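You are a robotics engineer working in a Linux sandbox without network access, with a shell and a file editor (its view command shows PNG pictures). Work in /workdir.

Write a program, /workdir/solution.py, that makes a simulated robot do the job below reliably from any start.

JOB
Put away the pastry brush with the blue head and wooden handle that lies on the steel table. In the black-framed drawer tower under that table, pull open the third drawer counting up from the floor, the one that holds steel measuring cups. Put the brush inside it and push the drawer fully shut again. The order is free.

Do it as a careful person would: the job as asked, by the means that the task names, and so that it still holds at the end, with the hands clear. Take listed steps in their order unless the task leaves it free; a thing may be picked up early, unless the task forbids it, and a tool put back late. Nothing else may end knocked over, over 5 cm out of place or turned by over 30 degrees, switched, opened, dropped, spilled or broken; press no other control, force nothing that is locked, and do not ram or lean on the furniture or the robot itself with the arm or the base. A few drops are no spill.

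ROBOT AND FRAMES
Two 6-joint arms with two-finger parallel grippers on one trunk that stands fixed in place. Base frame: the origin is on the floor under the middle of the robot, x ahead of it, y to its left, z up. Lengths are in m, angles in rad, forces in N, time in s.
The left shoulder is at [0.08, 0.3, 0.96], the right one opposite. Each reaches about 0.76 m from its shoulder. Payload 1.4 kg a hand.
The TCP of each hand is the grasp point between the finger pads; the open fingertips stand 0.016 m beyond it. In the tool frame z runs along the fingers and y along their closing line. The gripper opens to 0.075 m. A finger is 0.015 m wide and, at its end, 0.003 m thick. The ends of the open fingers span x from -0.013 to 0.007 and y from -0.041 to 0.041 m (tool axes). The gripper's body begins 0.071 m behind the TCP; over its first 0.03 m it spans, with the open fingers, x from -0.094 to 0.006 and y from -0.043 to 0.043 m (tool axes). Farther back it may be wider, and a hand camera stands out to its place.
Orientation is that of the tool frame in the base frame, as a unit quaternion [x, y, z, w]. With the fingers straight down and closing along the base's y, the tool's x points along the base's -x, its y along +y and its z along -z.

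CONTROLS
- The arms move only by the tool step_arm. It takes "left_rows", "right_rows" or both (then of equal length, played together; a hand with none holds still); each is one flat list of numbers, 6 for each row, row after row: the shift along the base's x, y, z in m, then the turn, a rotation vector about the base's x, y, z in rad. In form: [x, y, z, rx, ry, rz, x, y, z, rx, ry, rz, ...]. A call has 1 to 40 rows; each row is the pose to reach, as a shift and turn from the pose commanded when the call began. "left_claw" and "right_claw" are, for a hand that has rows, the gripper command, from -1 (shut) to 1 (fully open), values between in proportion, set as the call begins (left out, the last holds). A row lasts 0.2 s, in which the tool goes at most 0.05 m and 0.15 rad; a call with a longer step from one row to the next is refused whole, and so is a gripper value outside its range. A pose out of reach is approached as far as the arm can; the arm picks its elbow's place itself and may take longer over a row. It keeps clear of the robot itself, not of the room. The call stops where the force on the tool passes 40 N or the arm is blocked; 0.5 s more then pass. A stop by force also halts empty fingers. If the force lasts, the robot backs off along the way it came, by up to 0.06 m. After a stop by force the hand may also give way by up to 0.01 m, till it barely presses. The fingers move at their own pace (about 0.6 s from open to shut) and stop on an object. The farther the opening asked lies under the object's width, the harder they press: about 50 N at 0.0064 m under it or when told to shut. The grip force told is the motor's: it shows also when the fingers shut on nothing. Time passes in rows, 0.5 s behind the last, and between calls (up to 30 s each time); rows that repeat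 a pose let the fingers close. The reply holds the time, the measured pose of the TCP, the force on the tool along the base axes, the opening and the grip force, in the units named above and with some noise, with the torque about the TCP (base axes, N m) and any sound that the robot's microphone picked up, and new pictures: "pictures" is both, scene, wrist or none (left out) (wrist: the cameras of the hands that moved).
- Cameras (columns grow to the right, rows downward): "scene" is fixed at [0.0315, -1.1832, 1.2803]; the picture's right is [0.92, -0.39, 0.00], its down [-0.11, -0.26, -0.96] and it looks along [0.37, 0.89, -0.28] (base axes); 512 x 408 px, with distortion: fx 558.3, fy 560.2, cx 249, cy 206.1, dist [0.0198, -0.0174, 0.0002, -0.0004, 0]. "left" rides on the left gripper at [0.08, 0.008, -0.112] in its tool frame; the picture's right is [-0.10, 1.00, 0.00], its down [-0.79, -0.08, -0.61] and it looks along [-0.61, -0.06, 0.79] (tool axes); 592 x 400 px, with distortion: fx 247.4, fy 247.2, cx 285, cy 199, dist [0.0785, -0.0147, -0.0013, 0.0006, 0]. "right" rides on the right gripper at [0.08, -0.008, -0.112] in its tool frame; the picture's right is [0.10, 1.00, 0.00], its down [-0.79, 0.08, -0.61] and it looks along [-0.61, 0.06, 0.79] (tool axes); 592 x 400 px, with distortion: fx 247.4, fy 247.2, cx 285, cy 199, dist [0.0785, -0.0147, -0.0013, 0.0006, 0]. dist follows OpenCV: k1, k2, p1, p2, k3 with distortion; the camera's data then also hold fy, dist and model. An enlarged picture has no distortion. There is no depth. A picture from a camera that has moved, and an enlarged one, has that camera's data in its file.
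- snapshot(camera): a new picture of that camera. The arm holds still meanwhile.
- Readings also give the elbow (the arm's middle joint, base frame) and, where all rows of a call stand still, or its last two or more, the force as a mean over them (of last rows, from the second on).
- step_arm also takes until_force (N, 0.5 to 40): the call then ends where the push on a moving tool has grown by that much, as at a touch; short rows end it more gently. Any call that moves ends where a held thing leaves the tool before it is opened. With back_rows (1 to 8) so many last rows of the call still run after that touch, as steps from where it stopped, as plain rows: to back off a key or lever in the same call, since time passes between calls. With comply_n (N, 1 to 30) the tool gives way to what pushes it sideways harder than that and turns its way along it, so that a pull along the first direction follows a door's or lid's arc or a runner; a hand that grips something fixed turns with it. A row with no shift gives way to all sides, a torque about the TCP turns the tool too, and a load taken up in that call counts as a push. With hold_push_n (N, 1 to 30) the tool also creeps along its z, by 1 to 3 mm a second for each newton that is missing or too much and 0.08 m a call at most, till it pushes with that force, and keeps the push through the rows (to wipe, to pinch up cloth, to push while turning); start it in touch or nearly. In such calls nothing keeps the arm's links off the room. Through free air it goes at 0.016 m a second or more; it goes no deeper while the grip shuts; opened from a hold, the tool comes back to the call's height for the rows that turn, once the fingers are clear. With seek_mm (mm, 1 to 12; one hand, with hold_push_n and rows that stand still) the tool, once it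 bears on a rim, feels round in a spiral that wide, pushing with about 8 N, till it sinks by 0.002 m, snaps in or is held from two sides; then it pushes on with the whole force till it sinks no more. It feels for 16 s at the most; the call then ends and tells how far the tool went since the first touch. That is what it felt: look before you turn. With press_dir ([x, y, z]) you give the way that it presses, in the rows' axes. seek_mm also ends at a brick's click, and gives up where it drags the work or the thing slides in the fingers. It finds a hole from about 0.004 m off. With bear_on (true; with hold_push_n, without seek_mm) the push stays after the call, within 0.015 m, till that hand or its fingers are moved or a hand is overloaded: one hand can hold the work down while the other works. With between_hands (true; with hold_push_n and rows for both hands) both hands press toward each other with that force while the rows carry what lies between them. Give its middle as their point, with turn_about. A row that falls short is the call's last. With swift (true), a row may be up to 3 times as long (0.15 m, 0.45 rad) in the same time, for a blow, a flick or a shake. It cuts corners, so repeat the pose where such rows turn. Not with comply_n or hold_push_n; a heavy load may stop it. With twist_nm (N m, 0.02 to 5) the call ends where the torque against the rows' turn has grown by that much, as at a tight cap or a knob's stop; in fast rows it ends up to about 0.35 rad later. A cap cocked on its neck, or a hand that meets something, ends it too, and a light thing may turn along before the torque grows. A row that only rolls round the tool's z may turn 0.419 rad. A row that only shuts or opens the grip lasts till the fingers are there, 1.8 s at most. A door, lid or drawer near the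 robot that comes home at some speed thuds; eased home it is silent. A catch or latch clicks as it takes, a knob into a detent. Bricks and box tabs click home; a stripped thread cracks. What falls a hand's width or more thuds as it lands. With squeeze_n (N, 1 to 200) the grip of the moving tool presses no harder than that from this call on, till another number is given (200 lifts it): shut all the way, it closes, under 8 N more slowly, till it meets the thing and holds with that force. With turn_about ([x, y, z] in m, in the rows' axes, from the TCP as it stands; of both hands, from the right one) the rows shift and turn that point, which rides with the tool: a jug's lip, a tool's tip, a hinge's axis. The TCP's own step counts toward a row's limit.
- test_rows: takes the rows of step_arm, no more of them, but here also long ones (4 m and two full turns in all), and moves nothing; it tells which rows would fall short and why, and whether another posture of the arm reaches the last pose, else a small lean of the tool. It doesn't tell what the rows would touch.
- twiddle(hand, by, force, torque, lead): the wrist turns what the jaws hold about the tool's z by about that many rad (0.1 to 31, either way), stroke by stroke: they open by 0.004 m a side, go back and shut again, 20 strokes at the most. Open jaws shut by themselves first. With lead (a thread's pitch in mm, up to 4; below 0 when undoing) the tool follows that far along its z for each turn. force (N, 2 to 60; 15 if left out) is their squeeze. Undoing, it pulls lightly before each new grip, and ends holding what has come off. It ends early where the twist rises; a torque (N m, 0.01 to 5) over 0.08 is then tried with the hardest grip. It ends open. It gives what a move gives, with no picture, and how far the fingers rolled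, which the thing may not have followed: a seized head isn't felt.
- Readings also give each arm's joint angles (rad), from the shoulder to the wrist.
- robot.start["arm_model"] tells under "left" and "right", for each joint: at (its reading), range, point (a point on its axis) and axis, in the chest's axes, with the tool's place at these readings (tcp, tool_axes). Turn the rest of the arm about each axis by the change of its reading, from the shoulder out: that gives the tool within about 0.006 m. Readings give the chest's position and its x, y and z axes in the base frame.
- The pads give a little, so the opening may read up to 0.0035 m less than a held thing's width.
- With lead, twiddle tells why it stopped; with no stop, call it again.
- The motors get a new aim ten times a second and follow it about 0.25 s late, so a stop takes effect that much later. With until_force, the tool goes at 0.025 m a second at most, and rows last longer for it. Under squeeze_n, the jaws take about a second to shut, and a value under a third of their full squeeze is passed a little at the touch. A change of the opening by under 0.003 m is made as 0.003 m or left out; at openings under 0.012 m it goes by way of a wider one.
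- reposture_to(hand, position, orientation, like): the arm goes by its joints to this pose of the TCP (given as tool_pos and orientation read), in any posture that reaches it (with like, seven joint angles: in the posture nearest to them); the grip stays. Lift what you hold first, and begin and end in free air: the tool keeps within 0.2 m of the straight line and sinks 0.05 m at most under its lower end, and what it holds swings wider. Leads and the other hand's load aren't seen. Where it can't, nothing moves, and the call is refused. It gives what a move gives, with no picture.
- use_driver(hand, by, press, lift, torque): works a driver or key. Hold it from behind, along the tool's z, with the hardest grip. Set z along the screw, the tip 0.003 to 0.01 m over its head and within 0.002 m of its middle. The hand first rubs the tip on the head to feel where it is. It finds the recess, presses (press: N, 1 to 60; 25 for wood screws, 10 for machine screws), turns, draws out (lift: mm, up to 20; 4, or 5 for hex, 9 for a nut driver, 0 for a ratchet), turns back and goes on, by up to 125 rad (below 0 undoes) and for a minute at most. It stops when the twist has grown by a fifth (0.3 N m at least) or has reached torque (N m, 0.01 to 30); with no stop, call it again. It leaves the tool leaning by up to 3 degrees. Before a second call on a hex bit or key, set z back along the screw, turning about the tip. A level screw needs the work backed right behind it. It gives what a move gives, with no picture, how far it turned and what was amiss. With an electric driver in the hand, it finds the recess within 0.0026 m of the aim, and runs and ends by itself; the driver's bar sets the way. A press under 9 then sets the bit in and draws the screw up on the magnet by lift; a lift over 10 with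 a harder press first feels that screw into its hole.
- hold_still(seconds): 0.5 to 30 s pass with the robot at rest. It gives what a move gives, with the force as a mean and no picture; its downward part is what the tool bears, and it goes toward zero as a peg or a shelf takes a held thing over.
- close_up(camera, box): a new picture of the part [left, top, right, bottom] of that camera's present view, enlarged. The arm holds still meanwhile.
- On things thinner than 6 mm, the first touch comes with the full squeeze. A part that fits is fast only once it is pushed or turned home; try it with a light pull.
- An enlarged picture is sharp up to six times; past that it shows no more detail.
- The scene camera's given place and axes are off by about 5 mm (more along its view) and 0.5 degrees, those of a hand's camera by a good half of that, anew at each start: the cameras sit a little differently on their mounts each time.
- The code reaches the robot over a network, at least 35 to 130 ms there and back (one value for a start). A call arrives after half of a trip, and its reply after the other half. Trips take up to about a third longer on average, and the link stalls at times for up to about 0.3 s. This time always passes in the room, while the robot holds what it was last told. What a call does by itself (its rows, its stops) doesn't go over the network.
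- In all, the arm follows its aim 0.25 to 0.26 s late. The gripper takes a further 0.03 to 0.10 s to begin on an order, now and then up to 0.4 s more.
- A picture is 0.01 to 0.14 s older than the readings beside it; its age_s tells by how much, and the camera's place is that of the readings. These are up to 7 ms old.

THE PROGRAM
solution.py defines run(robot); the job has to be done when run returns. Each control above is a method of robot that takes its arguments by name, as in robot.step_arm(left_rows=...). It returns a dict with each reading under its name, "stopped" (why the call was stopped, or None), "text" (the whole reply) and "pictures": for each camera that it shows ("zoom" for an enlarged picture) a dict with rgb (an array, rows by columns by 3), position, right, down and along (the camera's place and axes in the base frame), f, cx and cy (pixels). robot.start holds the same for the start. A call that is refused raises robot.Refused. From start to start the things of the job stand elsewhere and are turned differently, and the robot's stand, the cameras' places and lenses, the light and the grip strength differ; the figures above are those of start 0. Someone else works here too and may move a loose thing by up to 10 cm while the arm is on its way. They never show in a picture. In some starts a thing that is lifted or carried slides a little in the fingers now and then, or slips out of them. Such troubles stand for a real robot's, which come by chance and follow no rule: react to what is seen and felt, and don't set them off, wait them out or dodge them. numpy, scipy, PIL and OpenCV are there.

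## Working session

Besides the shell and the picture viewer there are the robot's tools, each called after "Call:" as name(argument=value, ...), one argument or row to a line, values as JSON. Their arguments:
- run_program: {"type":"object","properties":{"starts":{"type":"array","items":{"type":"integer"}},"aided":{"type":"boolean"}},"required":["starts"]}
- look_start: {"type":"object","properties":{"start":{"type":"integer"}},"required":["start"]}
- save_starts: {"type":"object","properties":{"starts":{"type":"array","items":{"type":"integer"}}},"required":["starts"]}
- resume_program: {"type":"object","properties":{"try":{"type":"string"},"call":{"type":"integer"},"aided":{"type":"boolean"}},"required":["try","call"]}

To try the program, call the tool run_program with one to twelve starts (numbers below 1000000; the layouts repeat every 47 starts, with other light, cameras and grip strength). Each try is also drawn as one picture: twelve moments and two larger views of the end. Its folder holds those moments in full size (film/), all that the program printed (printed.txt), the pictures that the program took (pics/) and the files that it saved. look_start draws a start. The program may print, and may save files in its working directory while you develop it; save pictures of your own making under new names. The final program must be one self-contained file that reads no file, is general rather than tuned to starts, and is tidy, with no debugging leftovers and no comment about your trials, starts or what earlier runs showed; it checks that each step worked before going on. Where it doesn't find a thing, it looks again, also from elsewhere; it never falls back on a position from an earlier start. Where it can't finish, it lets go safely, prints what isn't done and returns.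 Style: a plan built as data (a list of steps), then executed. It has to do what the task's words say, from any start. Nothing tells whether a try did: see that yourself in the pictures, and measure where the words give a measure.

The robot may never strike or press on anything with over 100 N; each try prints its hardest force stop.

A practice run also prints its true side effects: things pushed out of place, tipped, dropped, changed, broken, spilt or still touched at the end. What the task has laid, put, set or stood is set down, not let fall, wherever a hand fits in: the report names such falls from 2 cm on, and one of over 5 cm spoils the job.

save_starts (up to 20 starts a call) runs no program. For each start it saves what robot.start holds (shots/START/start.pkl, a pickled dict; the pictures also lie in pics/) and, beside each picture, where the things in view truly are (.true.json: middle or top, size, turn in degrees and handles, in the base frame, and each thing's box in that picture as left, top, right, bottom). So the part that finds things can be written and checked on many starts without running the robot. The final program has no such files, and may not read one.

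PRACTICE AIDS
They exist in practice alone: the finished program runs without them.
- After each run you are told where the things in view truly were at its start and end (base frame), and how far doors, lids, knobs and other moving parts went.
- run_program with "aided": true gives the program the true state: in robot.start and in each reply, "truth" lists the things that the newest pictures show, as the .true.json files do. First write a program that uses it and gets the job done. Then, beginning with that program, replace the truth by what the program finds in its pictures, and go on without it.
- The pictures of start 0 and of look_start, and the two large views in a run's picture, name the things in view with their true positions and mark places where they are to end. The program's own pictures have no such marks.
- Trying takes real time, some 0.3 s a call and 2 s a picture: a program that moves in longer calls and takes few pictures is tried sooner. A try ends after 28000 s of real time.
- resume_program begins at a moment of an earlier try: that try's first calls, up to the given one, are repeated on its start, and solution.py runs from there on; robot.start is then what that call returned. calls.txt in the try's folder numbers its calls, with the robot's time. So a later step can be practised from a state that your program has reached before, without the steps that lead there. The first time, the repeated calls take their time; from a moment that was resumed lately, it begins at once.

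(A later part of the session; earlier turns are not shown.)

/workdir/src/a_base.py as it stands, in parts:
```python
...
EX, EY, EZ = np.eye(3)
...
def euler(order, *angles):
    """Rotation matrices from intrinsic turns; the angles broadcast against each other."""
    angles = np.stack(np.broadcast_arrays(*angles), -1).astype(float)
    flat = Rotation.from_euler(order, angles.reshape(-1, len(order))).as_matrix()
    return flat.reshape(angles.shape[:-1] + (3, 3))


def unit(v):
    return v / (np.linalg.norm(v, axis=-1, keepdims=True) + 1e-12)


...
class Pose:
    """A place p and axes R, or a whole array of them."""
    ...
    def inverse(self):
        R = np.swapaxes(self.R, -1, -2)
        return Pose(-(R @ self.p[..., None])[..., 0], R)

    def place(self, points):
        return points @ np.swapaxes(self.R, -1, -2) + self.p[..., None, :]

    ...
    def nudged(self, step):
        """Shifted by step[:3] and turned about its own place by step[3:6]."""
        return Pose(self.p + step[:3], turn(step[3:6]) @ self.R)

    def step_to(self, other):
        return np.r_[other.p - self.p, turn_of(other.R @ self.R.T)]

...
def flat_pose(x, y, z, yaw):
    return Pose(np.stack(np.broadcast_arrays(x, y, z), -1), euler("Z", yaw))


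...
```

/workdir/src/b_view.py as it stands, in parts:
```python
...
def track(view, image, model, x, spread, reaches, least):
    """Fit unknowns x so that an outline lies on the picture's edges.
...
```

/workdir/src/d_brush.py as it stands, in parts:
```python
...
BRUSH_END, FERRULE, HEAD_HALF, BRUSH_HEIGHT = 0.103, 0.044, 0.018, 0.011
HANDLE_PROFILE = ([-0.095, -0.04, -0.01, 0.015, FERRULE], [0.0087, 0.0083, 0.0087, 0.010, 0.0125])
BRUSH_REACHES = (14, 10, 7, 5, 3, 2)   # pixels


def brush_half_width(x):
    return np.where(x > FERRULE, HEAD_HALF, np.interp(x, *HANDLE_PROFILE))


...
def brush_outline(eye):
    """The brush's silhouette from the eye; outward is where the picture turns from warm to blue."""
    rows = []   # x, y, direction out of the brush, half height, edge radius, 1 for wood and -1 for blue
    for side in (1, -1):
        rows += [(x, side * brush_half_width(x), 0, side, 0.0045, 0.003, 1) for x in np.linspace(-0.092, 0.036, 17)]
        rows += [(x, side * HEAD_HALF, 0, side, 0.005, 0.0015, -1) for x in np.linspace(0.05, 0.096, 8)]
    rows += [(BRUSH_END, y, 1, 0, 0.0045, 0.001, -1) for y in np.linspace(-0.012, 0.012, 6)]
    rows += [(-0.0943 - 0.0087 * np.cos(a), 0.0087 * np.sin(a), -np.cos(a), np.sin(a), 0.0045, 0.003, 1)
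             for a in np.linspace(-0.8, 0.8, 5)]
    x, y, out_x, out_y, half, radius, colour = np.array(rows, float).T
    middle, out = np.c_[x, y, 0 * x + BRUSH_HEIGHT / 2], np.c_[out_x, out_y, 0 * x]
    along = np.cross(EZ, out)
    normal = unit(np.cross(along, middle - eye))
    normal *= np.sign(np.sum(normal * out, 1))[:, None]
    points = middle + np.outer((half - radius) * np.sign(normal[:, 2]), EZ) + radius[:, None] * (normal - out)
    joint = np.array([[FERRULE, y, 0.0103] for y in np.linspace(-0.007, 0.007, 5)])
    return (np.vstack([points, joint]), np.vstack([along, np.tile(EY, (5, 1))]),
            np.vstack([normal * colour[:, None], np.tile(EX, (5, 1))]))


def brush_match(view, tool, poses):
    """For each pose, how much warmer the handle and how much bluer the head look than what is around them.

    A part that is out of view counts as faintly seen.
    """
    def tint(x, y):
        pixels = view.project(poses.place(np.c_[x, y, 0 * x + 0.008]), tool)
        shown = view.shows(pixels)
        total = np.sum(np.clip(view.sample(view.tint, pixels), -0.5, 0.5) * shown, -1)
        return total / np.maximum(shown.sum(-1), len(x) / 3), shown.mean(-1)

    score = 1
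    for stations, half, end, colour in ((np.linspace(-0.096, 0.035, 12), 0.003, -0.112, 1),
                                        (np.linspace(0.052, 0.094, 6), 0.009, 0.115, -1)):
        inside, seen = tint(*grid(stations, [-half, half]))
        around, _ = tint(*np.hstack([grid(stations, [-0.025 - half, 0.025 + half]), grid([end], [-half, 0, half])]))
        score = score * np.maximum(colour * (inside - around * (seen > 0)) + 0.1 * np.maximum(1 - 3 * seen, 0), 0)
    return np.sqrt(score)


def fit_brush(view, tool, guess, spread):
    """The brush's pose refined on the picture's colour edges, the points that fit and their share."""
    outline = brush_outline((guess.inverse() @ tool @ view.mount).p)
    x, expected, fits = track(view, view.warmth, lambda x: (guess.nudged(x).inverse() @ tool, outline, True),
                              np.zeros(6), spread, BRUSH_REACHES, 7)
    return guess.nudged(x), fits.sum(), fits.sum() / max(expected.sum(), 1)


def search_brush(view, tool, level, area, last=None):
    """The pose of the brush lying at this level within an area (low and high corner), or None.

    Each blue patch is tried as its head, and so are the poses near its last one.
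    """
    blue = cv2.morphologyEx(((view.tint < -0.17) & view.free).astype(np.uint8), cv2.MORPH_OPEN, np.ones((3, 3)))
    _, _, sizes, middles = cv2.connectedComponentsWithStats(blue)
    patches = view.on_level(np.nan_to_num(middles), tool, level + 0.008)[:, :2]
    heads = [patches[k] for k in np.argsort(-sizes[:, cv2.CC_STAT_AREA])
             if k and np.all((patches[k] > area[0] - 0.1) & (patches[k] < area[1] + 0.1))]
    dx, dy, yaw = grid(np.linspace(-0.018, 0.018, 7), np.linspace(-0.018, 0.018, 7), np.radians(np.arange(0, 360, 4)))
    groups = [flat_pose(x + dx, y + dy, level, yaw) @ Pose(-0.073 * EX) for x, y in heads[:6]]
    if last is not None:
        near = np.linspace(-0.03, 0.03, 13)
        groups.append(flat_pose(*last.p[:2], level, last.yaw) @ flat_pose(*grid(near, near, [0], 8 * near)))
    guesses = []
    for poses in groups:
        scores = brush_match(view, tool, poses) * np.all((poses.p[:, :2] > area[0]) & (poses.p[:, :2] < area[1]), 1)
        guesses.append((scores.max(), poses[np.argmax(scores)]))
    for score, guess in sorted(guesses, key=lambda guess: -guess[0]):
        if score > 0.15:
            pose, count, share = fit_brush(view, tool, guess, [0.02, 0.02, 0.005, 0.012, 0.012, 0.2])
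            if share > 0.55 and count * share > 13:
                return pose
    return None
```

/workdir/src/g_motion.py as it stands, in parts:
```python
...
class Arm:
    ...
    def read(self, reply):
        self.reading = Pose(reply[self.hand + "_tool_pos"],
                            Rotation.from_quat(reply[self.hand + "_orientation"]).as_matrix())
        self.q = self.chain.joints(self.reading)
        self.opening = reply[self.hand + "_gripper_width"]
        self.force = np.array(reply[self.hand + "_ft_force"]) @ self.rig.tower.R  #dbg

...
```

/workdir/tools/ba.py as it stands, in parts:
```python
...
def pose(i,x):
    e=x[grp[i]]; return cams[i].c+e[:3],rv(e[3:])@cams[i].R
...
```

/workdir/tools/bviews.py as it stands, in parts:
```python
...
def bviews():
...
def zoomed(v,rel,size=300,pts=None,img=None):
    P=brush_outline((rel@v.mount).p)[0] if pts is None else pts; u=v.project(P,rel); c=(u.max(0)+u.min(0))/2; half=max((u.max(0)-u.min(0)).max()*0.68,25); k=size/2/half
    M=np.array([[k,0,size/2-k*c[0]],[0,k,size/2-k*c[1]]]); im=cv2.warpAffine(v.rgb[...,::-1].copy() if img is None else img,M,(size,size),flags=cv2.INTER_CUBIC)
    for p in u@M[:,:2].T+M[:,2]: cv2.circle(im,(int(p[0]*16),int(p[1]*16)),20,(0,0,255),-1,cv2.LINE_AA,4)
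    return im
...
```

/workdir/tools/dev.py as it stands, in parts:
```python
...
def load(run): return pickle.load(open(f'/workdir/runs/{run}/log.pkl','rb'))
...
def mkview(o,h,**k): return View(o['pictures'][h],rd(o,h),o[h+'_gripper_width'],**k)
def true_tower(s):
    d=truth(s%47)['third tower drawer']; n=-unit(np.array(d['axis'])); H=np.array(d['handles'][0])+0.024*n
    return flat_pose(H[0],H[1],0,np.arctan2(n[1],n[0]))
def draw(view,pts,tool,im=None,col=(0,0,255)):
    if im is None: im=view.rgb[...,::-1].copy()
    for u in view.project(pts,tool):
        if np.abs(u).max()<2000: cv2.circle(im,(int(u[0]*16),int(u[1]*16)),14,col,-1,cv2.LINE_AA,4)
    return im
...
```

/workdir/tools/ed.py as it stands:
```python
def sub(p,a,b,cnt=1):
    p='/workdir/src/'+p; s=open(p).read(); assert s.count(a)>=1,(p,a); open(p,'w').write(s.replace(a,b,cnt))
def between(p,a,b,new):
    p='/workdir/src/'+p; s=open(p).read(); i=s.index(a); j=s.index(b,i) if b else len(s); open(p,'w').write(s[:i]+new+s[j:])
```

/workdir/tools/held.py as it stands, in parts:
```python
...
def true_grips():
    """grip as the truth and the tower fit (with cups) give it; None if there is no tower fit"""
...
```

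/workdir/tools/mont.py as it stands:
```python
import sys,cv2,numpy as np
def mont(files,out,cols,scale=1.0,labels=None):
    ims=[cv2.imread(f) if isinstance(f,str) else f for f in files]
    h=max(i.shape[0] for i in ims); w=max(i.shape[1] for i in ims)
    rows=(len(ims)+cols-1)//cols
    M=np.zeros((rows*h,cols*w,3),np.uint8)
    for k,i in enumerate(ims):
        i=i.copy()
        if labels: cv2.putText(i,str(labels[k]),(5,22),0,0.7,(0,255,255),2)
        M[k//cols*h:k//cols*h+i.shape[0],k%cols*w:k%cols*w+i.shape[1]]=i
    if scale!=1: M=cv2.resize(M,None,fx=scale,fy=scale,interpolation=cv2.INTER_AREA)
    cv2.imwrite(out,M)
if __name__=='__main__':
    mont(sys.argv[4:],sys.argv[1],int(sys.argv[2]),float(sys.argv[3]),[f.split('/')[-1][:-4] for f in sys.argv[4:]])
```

View /workdir/view/a.png

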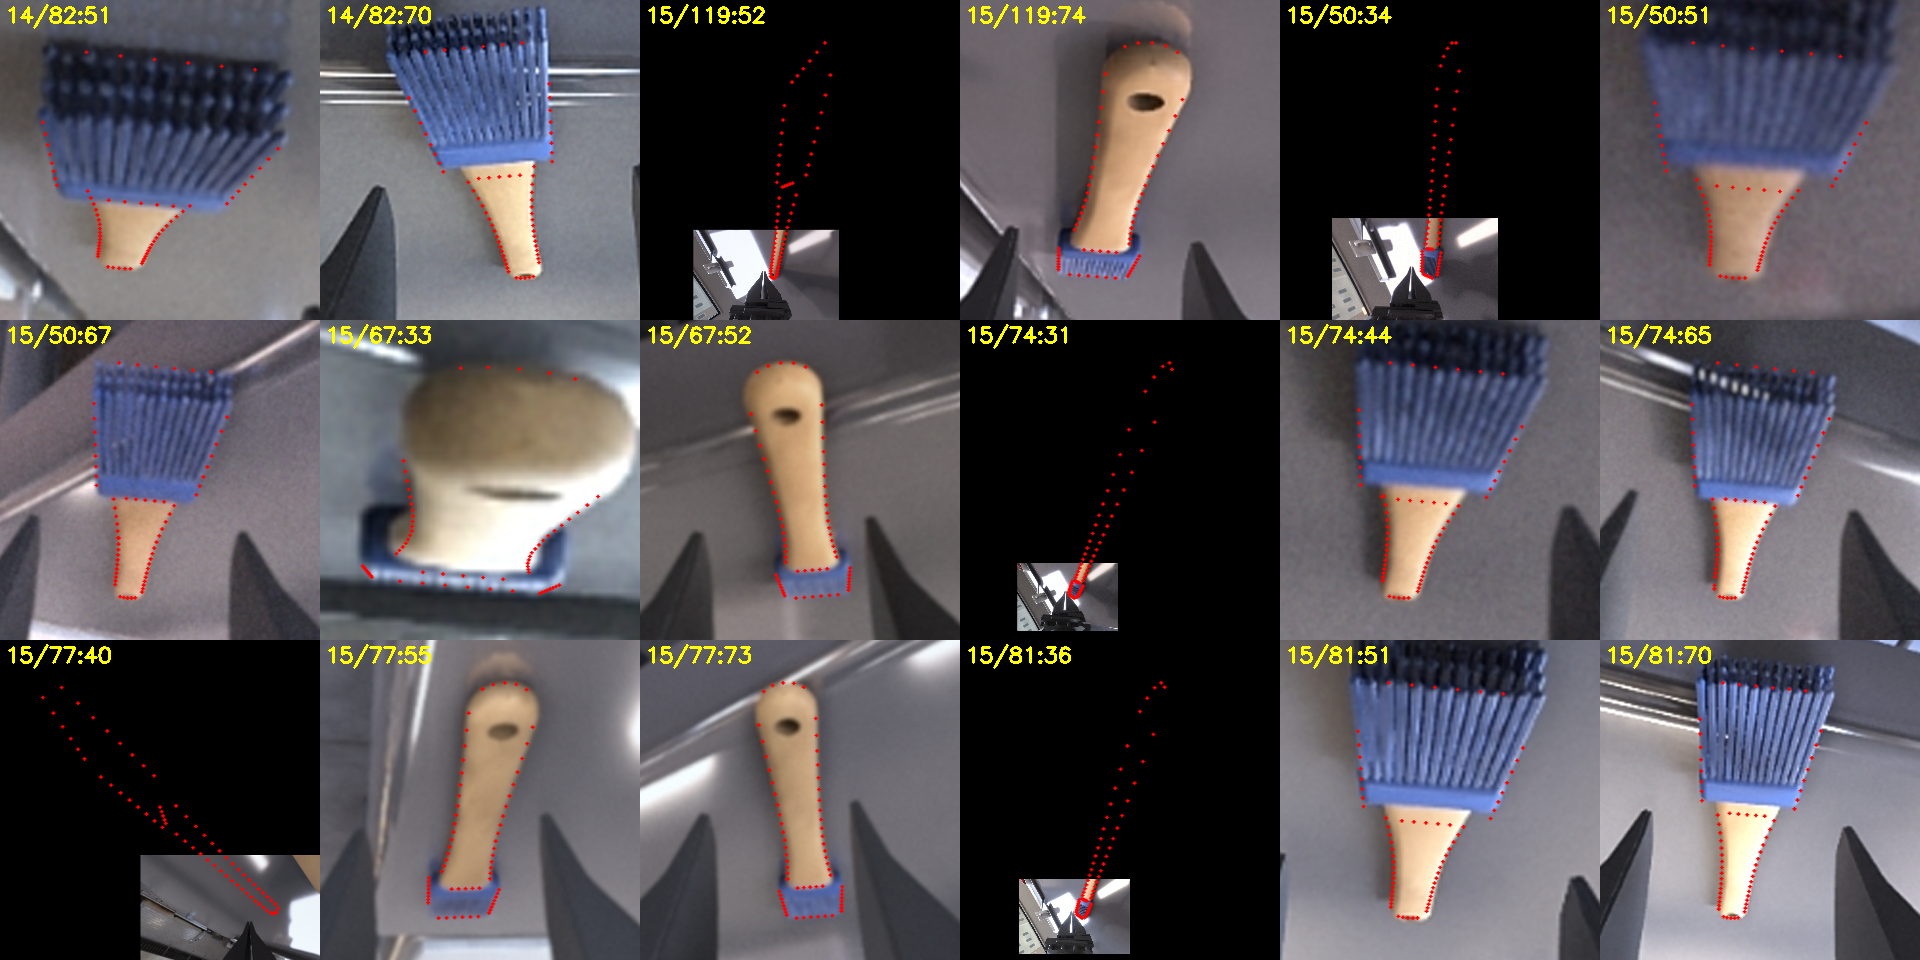

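```bash
cd /workdir/tools; cat > t_along.py <<'EOF'
from bviews import *
V=[]
for r,n,o in bviews():
    b=[t for t in o.get('truth',[]) if t['name']=='pastry brush']
    if not b or b[0]['centre'][2]<0.9 or b[0]['tilt']>3: continue
    s=int(r.split('start')[1]); tb=true_tower(s).inverse()@flat_pose(*b[0]['centre'][:2],0.9,np.radians(b[0]['yaw']))
    V.append((r,n,mkview(o,n['hand']),Pose(*n['tool']),tb))
def evaluate(label,fit,show=False):
    rng=np.random.default_rng(0); rows=[]; t0=time.time(); ims=[];lab=[]
    for r,n,v,tool,tb in V:
        g=Pose(*n['pose']); g=flat_pose(*g.p[:2],0.9,g.yaw); eye=(tb.inverse()@tool@v.mount).p
        res=[fit(v,tool,g@Pose(a*EX),[0.02,0.02,0.005,0.012,0.012,0.2]) for a in (0,-0.012,0.012)]
        e=[(tb.inverse()@p).p for p,_,_ in res]
        kind=3 if np.linalg.norm(eye)>0.3 else (0 if eye[0]>0.1 else 1 if eye[0]<-0.1 else 2)
        rows.append((kind,e[0][0]*1000*np.sign(-eye[0]),e[0][2]*1000,np.ptp([x[0] for x in e])*1000,res[0][2]))
        if show and (rows[-1][3]>6 or abs(rows[-1][1])>15): ims.append(zoomed(v,res[0][0].inverse()@tool,240)); lab.append(f"{r[1:3]}/{r[9:]}:{n['i']} {rows[-1][1]:.0f} {rows[-1][3]:.0f}")
    rows=np.array(rows); print(label,'%.1fs'%(time.time()-t0))
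    for k,name in enumerate(('head first','handle first','above','far')):
        x=rows[rows[:,0]==k]; print('  %-12s n %3d away-err mean %5.1f sd %4.1f z %5.1f sd %4.1f  unstable(>5mm) %d share %.2f min %.2f'%(name,len(x),x[:,1].mean(),x[:,1].std(),x[:,2].mean(),x[:,2].std(),(x[:,3]>5).sum(),x[:,4].mean(),x[:,4].min()))
    if show: mont(ims[:32],'/workdir/view/a.png',8,1,lab)
if __name__=='__main__':
    evaluate('now',fit_brush)
    def variant(nhead,nj,ends,tries):
        def outline(eye):
            rows = []
            for side in (1, -1):
                rows += [(x, side * brush_half_width(x), 0, side, 0.0045, 0.003, 1) for x in np.linspace(-0.092, 0.036, 17)]
                rows += [(x, side * HEAD_HALF, 0, side, 0.005, 0.0015, -1) for x in np.linspace(0.05, 0.096, 8)]
            rows += [(-0.0943 - 0.0087 * np.cos(a), 0.0087 * np.sin(a), -np.cos(a), np.sin(a), 0.0045, 0.003, 1) for a in ends]
            x, y, out_x, out_y, half, radius, colour = np.array(rows, float).T
            middle, out = np.c_[x, y, 0 * x + BRUSH_HEIGHT / 2], np.c_[out_x, out_y, 0 * x]
            along = np.cross(EZ, out)
            normal = unit(np.cross(along, middle - eye))
            normal *= np.sign(np.sum(normal * out, 1))[:, None]
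            points = middle + np.outer((half - radius) * np.sign(normal[:, 2]), EZ) + radius[:, None] * (normal - out)
            top = np.array([[FERRULE, y, 0.0103,1] for y in np.linspace(-0.008, 0.008, nj)]+[[BRUSH_END, y, 0.0098,-1] for y in np.linspace(-0.012, 0.012, nhead)])
            return (np.vstack([points, top[:,:3]]), np.vstack([along, np.tile(EY, (len(top), 1))]), np.vstack([normal * colour[:, None], np.outer(top[:,3],EX)]))
        def fit(view,tool,guess0,spread):
            out=[]
            for a in tries:
                guess=guess0@Pose(a*EX); o=outline((guess.inverse() @ tool @ view.mount).p)
                x, expected, fits = track(view, view.warmth, lambda x: (guess.nudged(x).inverse() @ tool, o, True), np.zeros(6), spread, BRUSH_REACHES, 7)
                out.append((guess.nudged(x), fits.sum(), fits.sum() / max(expected.sum(), 1)))
            return max(out,key=lambda f:f[1]*f[2])
        return fit
    evaluate('top edge',variant(6,5,np.linspace(-0.8,0.8,5),(0,)))
    evaluate('no head end',variant(0,9,np.linspace(-1.1,1.1,9),(0,)))
    evaluate('top edge 4, multi',variant(4,9,np.linspace(-1.1,1.1,9),(0,-0.02,0.02)))
    evaluate('no head end, multi',variant(0,9,np.linspace(-1.1,1.1,9),(0,-0.02,0.02)))
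EOF
python t_along.py
```

```text
now 5.0s
  head first   n  58 away-err mean  12.9 sd  7.6 z  -5.6 sd  4.6  unstable(>5mm) 34 share 0.91 min 0.71
  handle first n  35 away-err mean   1.1 sd  8.6 z  -1.8 sd  3.4  unstable(>5mm) 22 share 0.98 min 0.86
  above        n  17 away-err mean  -6.5 sd  9.3 z  -5.4 sd  3.3  unstable(>5mm) 15 share 0.91 min 0.00
  far          n  85 away-err mean  -2.3 sd  5.8 z  -1.4 sd  3.8  unstable(>5mm) 1 share 0.99 min 0.79
top edge 5.3s
  head first   n  58 away-err mean   6.0 sd  7.8 z  -4.7 sd  5.3  unstable(>5mm) 31 share 0.98 min 0.77
  handle first n  35 away-err mean   1.1 sd  8.5 z  -1.8 sd  3.4  unstable(>5mm) 21 share 0.98 min 0.86
  above        n  17 away-err mean  -6.6 sd  9.3 z  -5.6 sd  3.2  unstable(>5mm) 15 share 0.91 min 0.00
  far          n  85 away-err mean  -3.0 sd  4.8 z  -1.2 sd  3.7  unstable(>5mm) 2 share 1.00 min 0.89
no head end 4.8s
  head first   n  58 away-err mean   4.3 sd  3.6 z  -4.4 sd  5.5  unstable(>5mm) 12 share 0.99 min 0.78
  handle first n  35 away-err mean   0.5 sd  8.2 z  -1.6 sd  3.0  unstable(>5mm) 21 share 0.98 min 0.82
  above        n  17 away-err mean  -6.6 sd  9.2 z  -5.8 sd  3.7  unstable(>5mm) 16 share 0.92 min 0.00
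  far          n  85 away-err mean  -3.4 sd  5.1 z  -0.5 sd  3.9  unstable(>5mm) 2 share 1.00 min 0.90
top edge 4, multi 15.4s
  head first   n  58 away-err mean   5.2 sd  3.2 z  -4.6 sd  5.4  unstable(>5mm) 0 share 0.98 min 0.81
  handle first n  35 away-err mean  -1.3 sd  5.2 z  -1.2 sd  3.0  unstable(>5mm) 3 share 0.99 min 0.82
  above        n  17 away-err mean  -5.8 sd  8.3 z  -5.5 sd  3.4  unstable(>5mm) 2 share 0.91 min 0.00
  far          n  85 away-err mean  -3.4 sd  5.0 z  -0.5 sd  3.9  unstable(>5mm) 0 share 1.00 min 0.90
no head end, multi 14.4s
  head first   n  58 away-err mean   4.3 sd  3.6 z  -4.4 sd  5.5  unstable(>5mm) 0 share 0.99 min 0.78
  handle first n  35 away-err mean  -0.5 sd  6.4 z  -1.4 sd  3.5  unstable(>5mm) 4 share 0.99 min 0.82
  above        n  17 away-err mean  -5.8 sd  8.2 z  -5.8 sd  3.7  unstable(>5mm) 10 share 0.91 min 0.00
  far          n  85 away-err mean  -3.4 sd  5.1 z  -0.5 sd  3.9  unstable(>5mm) 0 share 1.00 min 0.90
```

```bash
cd /workdir/tools; cat > e1.py <<'EOF'
from ed import *
sub('d_brush.py','''    rows += [(BRUSH_END, y, 1, 0, 0.0045, 0.001, -1) for y in np.linspace(-0.012, 0.012, 6)]
''','')
sub('d_brush.py','np.linspace(-0.8, 0.8, 5)]','np.linspace(-1.1, 1.1, 9)]')
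between('d_brush.py','    joint = np.array','def brush_match','''    on_top = np.array([(FERRULE, y, 0.0103, 1) for y in np.linspace(-0.008, 0.008, 9)]
                      + [(BRUSH_END, y, 0.0098, -1) for y in np.linspace(-0.012, 0.012, 4)])
    return (np.vstack([points, on_top[:, :3]]), np.vstack([along, np.tile(EY, (len(on_top), 1))]),
            np.vstack([normal * colour[:, None], np.outer(on_top[:, 3], EX)]))


''')
between('d_brush.py','def fit_brush','def search_brush','''def fit_outline(view, guesses, spread, moved):
    """The best fit of the brush's outline to the picture's colour edges, from several guesses.

    moved(guess, x) gives the tool's pose in the brush's frame; so does the fit.
    """
    fits = []
    for guess in guesses:
        outline = brush_outline((moved(guess, np.zeros(6)) @ view.mount).p)
        x, expected, found = track(view, view.warmth, lambda x: (moved(guess, x), outline, True),
                                   np.zeros(6), spread, (14, 10, 7, 5, 3, 2), 7)
        fits.append(BrushFit(moved(guess, x), found.sum(), found.sum() / max(expected.sum(), 1)))
    return max(fits, key=lambda fit: fit.count * fit.share)


def fit_brush(view, tool, guess, spread):
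    """The lying brush's pose refined on the picture, the number of points that fit and their share."""
    fit = fit_outline(view, [guess @ Pose(along * EX) for along in (0, -0.02, 0.02)], spread,
                      lambda pose, x: pose.nudged(x).inverse() @ tool)
    return tool @ fit.tool.inverse(), fit.count, fit.share


''')
sub('d_brush.py','BRUSH_REACHES = (14, 10, 7, 5, 3, 2)   # pixels\n','\nBrushFit = namedtuple("BrushFit", "tool count share")\n')
EOF
python e1.py; cat > t_held.py <<'EOF'
from held import *
G=true_grips()
for spread in ([0.006, 0.002, 0.002, 0.02, 0.06, 0.02],[0.006, 0.001, 0.0007, 0.02, 0.06, 0.02]):
  ims=[];lab=[];E=[]
  for r,n,v,g,tg in G:
    t0=time.time()
    gs=[Pose(g.p + along * EX, euler("Y", pivot) @ g.R) for pivot, along in product(np.radians([0, 9, -9, 18, -18, 28, -28, 40, -40]), (0, 0.015, -0.015))]
    f=fit_outline(v,gs,spread,Pose.nudged)
    im=draw(v,brush_outline((f.tool@v.mount).p)[0],f.tool); ims.append(im[40:330,180:420]); lab.append(f"{r[1:3]}/{r[9:]}:{n['i']}")
    s=''
    if tg:
        B=tg[0]@f.tool.inverse(); e=(B.place(np.array([[0,0,0.0055]]))[0]-tg[1])@B.R*1000; s=f'err {e} tilt {np.degrees(np.arccos(B.R[2,2])):.1f} {tg[2]}'; E.append(e)
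    print(r,n['i'],f.count,'%.2f'%f.share,np.round(g.step_to(f.tool)*np.repeat([1000,57.3],3),1),s,'%.1fs'%(time.time()-t0))
  print(np.median(E,0),np.median(np.abs(E-np.median(E,0)),0))
mont(ims,'/workdir/view/a.png',9,0.8,lab)
EOF
python t_held.py
```

```text
013_start47 44 37 0.69 [ -9.9   2.1   7.7   0.3 -30.5   0.7]  0.2s
013_start47 46 17 1.00 [-1.8  1.5  0.2  0.2 -0.6 -0.1] err [-0.653  1.414 -3.175] tilt 5.7 7 0.2s
013_start51 60 18 1.00 [-3.  -0.9  0.9  0.2 -0.1  0.1]  0.2s
013_start51 63 35 0.51 [-10.5  -1.1   6.4  -0.6 -30.6  -1.9] err [ 14.49    5.288 -51.007] tilt 37.6 9 0.2s
013_start52 51 57 0.98 [-13.   -4.2  -2.4   0.   -0.9  -1.9]  0.2s
013_start52 54 55 0.95 [-15.4  -4.9  -3.5  -0.6  -0.5  -1.3] err [-4.162 -5.655 -7.491] tilt 79.6 79 0.2s
013_start80 106 34 0.51 [ 17.9  -3.8   5.7  -0.8 -30.2  -2.3]  0.2s
013_start80 108 16 1.00 [-3.9 -3.7  1.2 -0.2 -0.1  0.2] err [ 5.168  3.645 -3.777] tilt 8.5 10 0.2s
014_start52 66 60 1.00 [-8.1 -3.2 -1.3  0.3 -0.3 -1.1]  0.2s
014_start52 68 57 0.95 [-6.1 -3.  -0.3 -0.2 -0.6 -1.2] err [-9.001  1.074 -4.929] tilt 5.3 6 0.2s
014_start52 70 57 0.95 [-6.8 -3.5 -0.6  0.2 -0.6 -1.3] err [-8.875 -2.148 -4.408] tilt 5.3 6 0.2s
014_start54 76 56 0.93 [3.2 4.1 7.5 0.  4.3 1.4]  0.2s
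014_start54 78 54 0.95 [-2.5  4.   5.5  0.2  4.8  1.2] err [ 3.681 -1.471 -1.895] tilt 8.5 8 0.2s
014_start72 76 16 1.00 [23.9  1.1  0.1  0.2  1.4 -0.2]  0.2s
014_start72 78 18 1.00 [22.6  1.   0.7  0.3  1.5  0. ] err [ 6.918  1.249 -3.384] tilt 23.6 24 0.2s
014_start82 77 56 1.00 [-9.   0.3  0.3  0.1 -0.9  0.6]  0.2s
014_start82 79 56 1.00 [-10.7   0.3  -0.5   0.4  -0.7   0.4] err [-6.598 -2.152 -4.551] tilt 8.3 8 0.2s
015_start119 83 40 0.60 [ -0.7  -0.8   3.6   0.6 -18.6  -1.4]  0.2s
015_start119 85 37 0.54 [-11.6  -0.6   3.6   0.4 -18.9  -1.7] err [ 17.09    6.139 -30.926] tilt 32.6 20 0.2s
015_start50 72 51 0.98 [ 0.9  2.3 -0.7 -0.1  0.2  2.3]  0.2s
015_start50 74 51 0.96 [ 4.9  2.3  0.9 -0.2 -0.3  1.8] err [-7.054 -2.726 -4.748] tilt 8.3 8 0.2s
015_start50 76 49 0.94 [ 0.3  1.5 -0.8 -0.4  0.2  1.8] err [-3.053 -2.209 -3.343] tilt 9.3 9 0.2s
015_start67 58 16 1.00 [-0.1  2.6 -0.7  0.  -0.3 -0.2]  0.3s
015_start67 60 17 1.00 [-1.2  2.7 -0.4  0.1 -0.2 -0.2] err [-0.132 -1.575 -3.457] tilt 6.8 8 0.3s
015_start74 72 52 0.95 [17.6 -1.1  4.7 -0.1 -0.  -1.8]  0.3s
015_start74 74 53 0.95 [ 2.8 -2.6 -0.  -0.2  0.2 -2.7] err [-6.313  0.783 -4.063] tilt 8.2 8 0.4s
015_start74 76 53 0.95 [ 4.2 -2.3  0.5 -0.3  0.3 -2.5] err [-8.318 -0.034 -4.224] tilt 10.8 11 0.4s
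015_start74 78 53 0.95 [ 1.7 -2.4  0.  -0.   0.  -2.4] err [-4.669  0.384 -3.729] tilt 6.6 7 0.4s
015_start74 80 53 0.95 [ 8.5 -2.   2.3 -0.2 -0.  -2.3] err [-10.931  -0.828  -6.644] tilt 8.5 9 0.3s
015_start77 81 17 1.00 [ 0.1  2.8 -0.3 -0.  -0.3 -0.2]  0.2s
015_start77 83 17 1.00 [-0.6  3.3 -0.2  0.1 -0.3 -0.3] err [-3.367  1.315 -0.786] tilt 7.5 8 0.2s
015_start77 85 17 1.00 [-1.   3.1  0.1  0.1 -0.3 -0.3] err [-2.621  2.196 -1.451] tilt 7.4 8 0.2s
015_start77 87 18 1.00 [-1.1  3.2  0.1  0.1 -0.4 -0.3] err [-2.757  0.977 -1.2  ] tilt 7.5 8 0.2s
015_start77 89 17 1.00 [-1.   3.1  0.2  0.1 -0.4 -0.3] err [-3.487  0.956 -1.075] tilt 7.4 8 0.2s
015_start81 75 58 1.00 [-8.2 -1.3 -0.8 -0.2 -0.1 -0.4]  0.2s
015_start81 77 57 0.98 [-8.5 -1.  -0.8 -0.2 -0.1 -0.8] err [-8.532 -2.066 -4.875] tilt 7.0 7 0.2s
015_start81 79 58 0.98 [-7.2 -0.7  0.4  0.1 -0.2 -0.6] err [-7.616 -3.366 -4.724] tilt 8.0 8 0.2s
015_start81 81 57 0.97 [-9.2 -0.7 -1.1  0.1  0.1 -0.7] err [-9.586 -0.74  -4.456] tilt 7.3 7 0.2s
015_start81 83 56 0.97 [-6.6 -1.2  0.2 -0.3 -0.2 -0.8] err [-11.606  -0.889  -5.309] tilt 5.2 5 0.2s
[-4.162 -0.034 -4.224] [4.03  1.448 0.84 ]
013_start47 44 17 1.00 [-0.9  1.3 -0.1  0.4 -0.3 -0.4]  0.2s
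013_start47 46 17 1.00 [-1.6  1.2  0.1  0.4 -0.6 -0.4] err [-0.871  1.98  -3.086] tilt 5.7 7 0.2s
013_start51 60 17 1.00 [-1.1 -0.7 -0.2 -0.  -0.4  0.2]  0.2s
013_start51 63 17 1.00 [-2.5 -0.7 -0.1 -0.1 -0.6  0.2] err [ 1.798  2.128 -3.486] tilt 7.7 9 0.3s
013_start52 51 54 0.93 [-7.1 -2.8 -0.3 -0.7 -1.4 -1.3]  0.2s
013_start52 54 54 0.93 [-7.9 -3.2 -0.7 -1.3 -1.1 -0.6] err [-11.622  -6.565  -9.486] tilt 78.6 79 0.2s
013_start80 106 16 1.00 [-1.2 -2.6 -0.2 -0.3 -0.5  0.8]  0.2s
013_start80 108 15 0.94 [-1.7 -2.2 -0.2 -0.3 -0.5  0.7] err [ 2.906  1.561 -2.947] tilt 8.9 10 0.2s
014_start52 66 59 0.98 [-6.6 -2.6 -0.4 -0.4 -0.5 -0.9]  0.2s
014_start52 68 56 0.93 [-5.4 -2.4  0.2 -0.3 -0.7 -0.9] err [-9.756  0.818 -5.241] tilt 5.2 6 0.2s
014_start52 70 57 0.95 [-5.4 -2.7  0.2 -0.5 -0.8 -1. ] err [-10.317  -2.442  -5.001] tilt 5.2 6 0.2s
014_start54 76 51 0.88 [-15.6   2.4   1.3   0.5   5.6   0.7]  0.2s
014_start54 78 45 0.79 [-15.2   1.7   1.    0.8   5.8   0.3] err [16.712 -0.585  1.195] tilt 9.5 8 0.2s
014_start72 76 17 1.00 [24.   0.8  0.   0.4  1.4 -0.6]  0.2s
014_start72 78 17 1.00 [24.1  0.7  0.2  0.6  1.2 -0.5] err [ 5.388  1.972 -3.056] tilt 23.5 24 0.2s
014_start82 77 56 1.00 [-9.5  0.3  0.1  0.2 -0.8  0.6]  0.2s
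014_start82 79 56 1.00 [-10.    0.1  -0.2   0.1  -0.8   0.3] err [-7.396 -2.076 -4.802] tilt 8.1 8 0.2s
015_start119 83 40 0.61 [ 16.9  -0.6   3.1   0.5 -18.8  -1.5]  0.2s
015_start119 85 17 1.00 [-5.2 -0.6  0.3  0.1 -0.5  0.1] err [10.212  3.775 -3.454] tilt 18.8 20 0.2s
015_start50 72 50 0.98 [ 1.7  1.8 -0.4  0.4  0.1  2. ]  0.2s
015_start50 74 50 0.96 [ 2.6  1.8 -0.3  0.   0.4  1.5] err [-4.72  -2.758 -4.632] tilt 9.1 8 0.2s
015_start50 76 49 0.92 [ 5.2  1.3  0.7  0.  -0.   1.6] err [-7.964 -2.294 -4.579] tilt 9.3 9 0.2s
015_start67 58 17 1.00 [-1.3  2.  -0.2  0.4 -0.1 -0.6]  0.2s
015_start67 60 17 1.00 [-1.6  2.1 -0.3  0.3 -0.2 -0.6] err [ 0.274 -0.435 -3.561] tilt 6.8 8 0.2s
015_start74 72 53 0.95 [ 5.4 -1.   1.  -0.1  0.5 -1.4]  0.2s
015_start74 74 54 0.96 [ 3.  -1.9  0.  -0.8  0.2 -2.4] err [-6.548  0.579 -4.115] tilt 8.1 8 0.2s
015_start74 76 52 0.93 [ 3.5 -1.7  0.2 -0.6  0.4 -2.2] err [-7.602 -0.237 -4.012] tilt 10.9 11 0.2s
015_start74 78 54 0.96 [ 1.7 -1.8  0.  -0.3  0.  -2.2] err [-4.647  0.192 -3.728] tilt 6.5 7 0.2s
015_start74 80 53 0.95 [ 3.3 -1.5  0.4 -0.6  0.3 -2. ] err [-5.687 -0.863 -5.128] tilt 8.8 9 0.2s
015_start77 81 16 1.00 [-0.   2.3 -0.2  0.3 -0.3 -0.8]  0.2s
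015_start77 83 16 1.00 [-0.6  2.6 -0.2  0.3 -0.3 -0.9] err [-3.294  2.861 -0.785] tilt 7.5 8 0.2s
015_start77 85 16 1.00 [-0.6  2.5 -0.1  0.3 -0.3 -0.9] err [-3.022  3.647 -1.201] tilt 7.3 8 0.2s
015_start77 87 17 1.00 [-0.7  2.6 -0.1  0.4 -0.5 -0.9] err [-3.136  2.466 -0.993] tilt 7.5 8 0.2s
015_start77 89 16 1.00 [-0.4  2.5 -0.2  0.4 -0.5 -0.9] err [-4.063  2.474 -0.882] tilt 7.5 8 0.2s
015_start81 75 58 1.00 [-5.9 -0.8  0.4 -0.4 -0.4 -0.3]  0.2s
015_start81 77 56 0.95 [-7.5 -0.9 -0.3 -0.3 -0.3 -0.7] err [-9.551 -2.156 -5.299] tilt 6.9 7 0.2s
015_start81 79 58 0.98 [-7.6 -0.6  0.2 -0.  -0.2 -0.6] err [-7.218 -3.382 -4.53 ] tilt 8.0 8 0.3s
015_start81 81 57 0.97 [-7.2 -0.4 -0.1 -0.1 -0.1 -0.6] err [-11.621  -0.908  -5.241] tilt 7.1 7 0.3s
015_start81 83 56 0.95 [-8.9 -1.  -0.6  0.  -0.1 -0.6] err [-9.336 -0.935 -4.548] tilt 5.2 5 0.3s
[-4.72  -0.237 -4.012] [3.849 2.056 0.955]
```

```bash
cd /workdir/tools; cat > e1.py <<'EOF'
from ed import *
sub('d_brush.py','key=lambda fit: fit.count * fit.share)','key=lambda fit: fit.count * fit.share ** 4)')
EOF
python e1.py; cat > t_tune.py <<'EOF'
import t_along as A, held as H, dev
from dev import *
G=H.true_grips(); src=open('/workdir/src/d_brush.py').read()
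for label,subs in (('base',[]),('head 17',[('side * HEAD_HALF, 0, side','side * 0.017, 0, side')]),
   ('head 17, joint 11.3',[('side * HEAD_HALF, 0, side','side * 0.017, 0, side'),('FERRULE, y, 0.0103','FERRULE, y, 0.0113 if eye[0]>0.04 else 0.0103')]),
   ('head 17.3, wood -.3',[('side * HEAD_HALF, 0, side','side * 0.0173, 0, side'),('side * brush_half_width(x), 0','side * (brush_half_width(x)-0.0003), 0')]),):
    s=src
    for a,b in subs: assert a in s; s=s.replace(a,b)
    ns=dict(vars(dev)); exec(s,ns); A.evaluate(label,ns['fit_brush']); E={0:[],1:[]}
    for r,n,v,g,tg in G:
        if not tg or r=='013_start52': continue
        gs=[Pose(g.p + along * EX, euler("Y", pivot) @ g.R) for pivot, along in product(np.radians([0, 9, -9, 18, -18, 28, -28, 40, -40]), (0, 0.015, -0.015))]
        f=ns['fit_outline'](v,gs,[0.006, 0.002, 0.002, 0.02, 0.06, 0.02],Pose.nudged)
        B=tg[0]@f.tool.inverse(); E[int(g.p[0]>0)].append(np.r_[(B.place(np.array([[0,0,0.0055]]))[0]-tg[1])@B.R*1000,f.share])
    for k in E: print('  held',k,np.mean(E[k],0),np.std(E[k],0))
EOF
python t_tune.py
```

```text
base 14.8s
  head first   n  58 away-err mean   5.2 sd  3.2 z  -4.6 sd  5.4  unstable(>5mm) 0 share 0.98 min 0.81
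  handle first n  35 away-err mean  -0.9 sd  5.9 z  -1.1 sd  2.9  unstable(>5mm) 2 share 0.99 min 0.93
  above        n  17 away-err mean  -6.5 sd  9.2 z  -5.5 sd  3.4  unstable(>5mm) 1 share 0.91 min 0.00
  far          n  85 away-err mean  -3.4 sd  5.0 z  -0.5 sd  3.9  unstable(>5mm) 0 share 1.00 min 0.90
  held 0 [ 0.626  1.652 -2.422  1.   ] [3.839 1.475 1.097 0.   ]
  held 1 [-6.738 -1.148 -4.338  0.961] [3.844 1.287 1.039 0.018]
head 17 15.0s
  head first   n  58 away-err mean  -0.1 sd  3.5 z  -1.9 sd  5.4  unstable(>5mm) 1 share 0.98 min 0.78
  handle first n  35 away-err mean  -2.6 sd  5.7 z  -0.3 sd  3.0  unstable(>5mm) 2 share 0.99 min 0.93
  above        n  17 away-err mean  -6.4 sd  9.3 z  -4.9 sd  3.7  unstable(>5mm) 1 share 0.91 min 0.00
  far          n  85 away-err mean  -4.0 sd  4.7 z   0.1 sd  3.3  unstable(>5mm) 0 share 1.00 min 0.96
  held 0 [ 0.626  1.652 -2.422  1.   ] [3.839 1.475 1.097 0.   ]
  held 1 [-7.224 -1.203 -4.471  0.951] [4.046 1.327 1.086 0.019]
head 17, joint 11.3 15.4s
  head first   n  58 away-err mean  -2.3 sd  4.9 z  -1.3 sd  4.9  unstable(>5mm) 8 share 0.96 min 0.78
  handle first n  35 away-err mean  -2.6 sd  5.7 z  -0.3 sd  3.0  unstable(>5mm) 2 share 0.99 min 0.93
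  above        n  17 away-err mean  -6.4 sd  9.3 z  -4.9 sd  3.7  unstable(>5mm) 1 share 0.91 min 0.00
  far          n  85 away-err mean  -4.1 sd  4.7 z   0.1 sd  3.3  unstable(>5mm) 0 share 1.00 min 0.93
  held 0 [ 0.626  1.652 -2.422  1.   ] [3.839 1.475 1.097 0.   ]
  held 1 [-8.497 -1.331 -5.331  0.934] [3.594 1.449 1.356 0.036]
head 17.3, wood -.3 16.4s
  head first   n  58 away-err mean   0.7 sd  3.3 z  -2.3 sd  5.3  unstable(>5mm) 0 share 0.98 min 0.79
  handle first n  35 away-err mean  -4.5 sd  5.4 z   0.7 sd  2.9  unstable(>5mm) 2 share 0.99 min 0.91
  above        n  17 away-err mean  -5.6 sd  8.4 z  -3.4 sd  3.0  unstable(>5mm) 2 share 0.91 min 0.00
  far          n  85 away-err mean  -4.0 sd  4.7 z   0.1 sd  3.3  unstable(>5mm) 0 share 1.00 min 0.92
  held 0 [ 0.626  1.711 -2.421  0.989] [3.911 1.471 1.099 0.033]
  held 1 [-4.838 -1.158 -3.676  0.959] [3.485 1.314 0.884 0.019]
```

```bash
cd /workdir/tools; cat ../runs/015_start119/printed.txt | cut -c1-220; python - <<'EOF'
from dev import *
L=load('015_start119')
for i,(n,k,o) in enumerate(L):
    if o.get('stopped'): print(i,o['stopped'][:200])
EOF
```

```text
== find the drawer tower 1
  sight left 2 171 0.88 0.0 [  3.8525   4.4035 -12.7622  -0.4369   2.6601   1.0687]
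  sight left 1 172 0.91 0.0 [ 4.1068 -7.6708  2.411  -0.3419  0.7204  0.6274]
  sight right 1 189 0.8 0.0 [-15.5417  -2.6126   1.4096  -0.2138  -0.6269  -0.1052]
  sight right 1 143 0.83 -0.0 [-9.9588  2.1655 -0.3476  0.0068 -0.2034 -0.6099]
== pull the third drawer open 12
stroke right [-0.024 -0.05   0.59 ] 0 22.5 [25. 10.] 0.007
  sight right 1 117 0.91 0.0 [-8.7508  1.3744  0.5226 -0.2363 -0.3303  0.4188]
  feel [20.3626 10.0571 -6.4027  0.0416 -0.0603 -0.1492] [ 0.2248  1.3414 -3.    ] stopped in row 3 (right hand): the force on the tool changed by as muc
  feel [18.6459 10.3199 -5.1899  0.261  -0.2692 -0.1275] [ 3.7842  3.8536 -3.7   ] stopped in row 5 (right hand): the force on the tool changed by as muc
  feel [16.7235  8.2545 -5.1753 -0.2053 -0.0045 -0.1636] [ 1.212   1.0493 -2.2   ] stopped in row 5 (right hand): the force on the tool changed by as muc
 gripped 0.0097 [ 15.2712   7.9364  -8.3877 -11.0357   9.1166   2.3826] [2.9911 2.2346 0.2   ]
 pulled 0.0012803703009336559 0.0098 [ 1.9564  5.0022 -0.1   ]
== find room beside the measuring cups 23
  sight right 1 154 0.96 0.0015 [ 2.9346 -0.4713  0.7051 -0.0582  0.4567 -0.815 ]
Could not find room beside the measuring cups: the drawer is only 0.00 m out.
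== pull the third drawer open 26
stroke right [-0.024 -0.05   0.59 ] 0 22.5 [25. 10.] 0.007
  sight right 1 120 0.94 0.0035 [-6.4573  1.0055 -0.3495 -0.1679 -0.3428  0.2052]
  feel [15.192   7.5812 -1.9955  0.2299 -2.2275 -1.9751] [ 5.0006  4.4692 -6.9   ] stopped in row 9 (right hand): the force on the tool changed by as muc
  feel [13.9975  8.2165 -0.9966  0.6586 -1.862  -1.4923] [-0.286  -0.2796 -0.7   ] stopped in row 5 (right hand): the force on the tool changed by as muc
  feel [11.5294 10.1256  2.107   0.6989 -1.2395 -0.6956] [ 1.087   2.3213 -1.7   ] stopped in row 5 (right hand): the force on the tool changed by as muc
 gripped 0.0124 [ 7.841   8.5757 -5.7194  1.8018 -0.0707 -4.6428] [ 2.0101  2.6645 -0.7   ]
 pulled 0.25994958412643443 0.0102 [ 1.619  -0.6547  3.1   ]
== find room beside the measuring cups 41
  sight right 1 71 0.8 0.2545 [-1.3645 -3.8971 -2.2876 -0.4915 -0.947   0.3788]
cups [ 0.1293 -0.0743  0.039   0.1067  0.0547  0.039 ]
{'left': [-3, -3, -3, -3, -3, -3, -3, -3, -3, -3, -3, -3, -4, -3, -4, -3], 'right': [2, 3, 2, 0, 3, 2, -2, -3, -3, 0, -4, -3, 2, -3, -3, 1]}
== pick up the brush 44
brush [ 0.1395 -0.239   0.8975] -33.68144217354078 ('true', array([ 0.1342, -0.2461,  0.906 ]), -34, 0)
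 rake? left merit -inf top 0 station -0.078 pull 0.090 gap -0.001 across 0.01 swerve/pitch/roll [-30.  20. -90.]
 rake? right merit 0.87 top 0 station -0.078 pull 0.090 gap 0.021 across 1.00 swerve/pitch/roll [ 20.  47. -90.]
 shift merit 0.3534069777768392
  close 27 1.0 0.19978944180204128 [-2.0322  1.1452 -0.1341  0.0991  0.1773  0.0726]
  touch [-1.4097 -1.0173 -9.4184 -0.6132  0.7469 -0.1115] [-7.3854 -4.4739  2.3   ] elbow 0.8528109856345092
  raked [ -5.2455  -5.4646  -8.1783 -19.187   26.1601  -4.9981] [3.9143 3.5789 0.7   ]
brush [ 0.1178 -0.2574  0.8963] -6.385829488790224 ('true', array([ 0.1108, -0.265 ,  0.906 ]), -7, 0)
 pinch right station -0.075 pitch/skew/tilt [45.  0.  0.]
  close 66 1.0 0.11256637985412613 [-2.8699 -1.1422  2.127  -0.1645 -0.7501 -0.3274]
  touch [-1.2236 -0.2514 -0.4645  0.0337  0.3854  0.0479] [-2.2627  0.0158  1.3   ] elbow 0.8643592593414345
  closed 0.0161 0.017036363636363634
== lay the brush in the drawer 83
  grip 11 11 0.0 0 [-1.7812 -0.4651 -0.8468  0.0741 -0.6584  0.0263] 0.0161 ('true', array([ 0.0902, -0.2783,  0.958 ]), -8, 2)
place 0.0059 [ 0.1325 -0.0007  0.5329] [22.3428  9.58   16.2984] [-0.0044 -0.0037  1.    ]
  sight right 1 48 0.98 0.2545 [ 0.6221 -3.4769 -2.2488 -0.2951  0.0953  0.0358]
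  grip 11 11 0.0 0 [-0.012  -0.0377  0.067   0.0897 -0.1163 -0.0071] 0.0161 ('true', array([-0.1298, -0.0123,  0.657 ]), 22, 20)
  down [-1.8125 -3.8284 -4.2478 -0.1113  0.3937  0.1207] [-2.9342 -5.5678  4.5   ] 0.0161
    ('true', array([-0.124 , -0.0039,  0.546 ]), 22, 19)
== see that the brush lies inside 96
  sight right 1 71 0.82 0.2562 [ 1.1647 -4.8691 -2.6327 -0.0346 -0.9511  0.144 ]
  inside 0.518 [0.1501 0.0042 0.5055] 22.797296607457746 ('true', array([0.1431, 0.0592, 0.656 ]), 4, 0)
== push the drawer shut 99
stroke right [-0.024 -0.05   0.59 ] 0 22.5 [30. 10.] 0.008
  sight right 1 157 0.89 0.2543 [ 2.1856 -0.351  -1.9885 -0.0042 -0.3385  0.0162]
  feel [-0.7227  0.3564  1.2774  0.0625 -0.2366 -0.1326] [-2.0601 -2.1831  4.    ] 
 gripped 0.0104 [-1.1244  0.0938 -0.2005  7.911   7.2655 -0.9846] [-1.353  -2.1862  3.9   ]
  feel [30.5419 -2.2761 -2.3969  2.7704  3.6167 -0.2416] [ 4.1937  5.0023 -4.7   ] stopped in row 6 (right hand): the force on the tool changed by as muc
  feel [29.6906 -2.3013 -1.9906  3.4746  3.895  -0.3811] [ 2.6993  2.8167 -3.3   ] stopped in row 4 (right hand): the force on the tool changed by as muc
  feel [28.3439 -2.681  -1.7752  3.5949  4.4272 -0.668 ] [ 1.132   0.1365 -0.3   ] stopped in row 5 (right hand): the force on the tool changed by as muc
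  sight right 1 135 0.93 0.0097 [-0.0929 -1.6687 -0.4424 -0.1409 -0.1677 -0.3603]
Could not push the drawer shut: the drawer still stands out by 0.010 m.
== push the drawer shut 113
stroke right [ 0.    -0.115  0.59 ] 0 9.0 [20. 20.] 0.028
  feel [29.32   -0.9971  7.695  -0.3349 -0.857  -0.1396] [ 1.8526  2.6773 -3.7   ] stopped in row 8 (right hand): the force on the tool changed by as muc
  feel [29.0271 -0.5875  8.8009  0.1019 -0.7627 -0.3244] [ 0.8455 -0.5701 -1.1   ] stopped in row 5 (right hand): the force on the tool changed by as muc
  feel [28.8751 -0.7382  9.2053  0.1364 -0.8694 -0.4407] [ 0.7041 -0.5694 -1.3   ] stopped in row 4 (right hand): the force on the tool changed by as muc
  sight right 1 76 0.96 0.0011 [-0.0519  1.0234 -1.308  -0.1249 -0.3843 -0.5898]
== take the hands away 123
The brush is in the third drawer, and the drawer is shut.
16 stopped in row 3 (right hand): the force on the tool changed by as much as was asked; the commanded pose now lies on the row's line, as far along as the tool got
17 stopped in row 5 (right hand): the force on the tool changed by as much as was asked; the commanded pose now lies on the row's line, as far along as the tool got
18 stopped in row 5 (right hand): the force on the tool changed by as much as was asked; the commanded pose now lies on the row's line, as far along as the tool got
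20 stopped in row 3 (right hand): the force on the tool passed its limit at 43 N (the readings are from after the stop); the commanded pose is now the measured one
34 stopped in row 9 (right hand): the force on the tool changed by as much as was asked; the commanded pose now lies on the row's line, as far along as the tool got
35 stopped in row 5 (right hand): the force on the tool changed by as much as was asked; the commanded pose now lies on the row's line, as far along as the tool got
36 stopped in row 5 (right hand): the force on the tool changed by as much as was asked; the commanded pose now lies on the row's line, as far along as the tool got
106 stopped in row 6 (right hand): the force on the tool changed by as much as was asked; the commanded pose now lies on the row's line, as far along as the tool got
107 stopped in row 4 (right hand): the force on the tool changed by as much as was asked; the commanded pose now lies on the row's line, as far along as the tool got
108 stopped in row 5 (right hand): the force on the tool changed by as much as was asked; the commanded pose now lies on the row's line, as far along as the tool got
116 stopped in row 8 (right hand): the force on the tool changed by as much as was asked; the commanded pose now lies on the row's line, as far along as the tool got
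117 stopped in row 5 (right hand): the force on the tool changed by as much as was asked; the commanded pose now lies on the row's line, as far along as the tool got
118 stopped in row 4 (right hand): the force on the tool changed by as much as was asked; the commanded pose now lies on the row's line, as far along as the tool got
```

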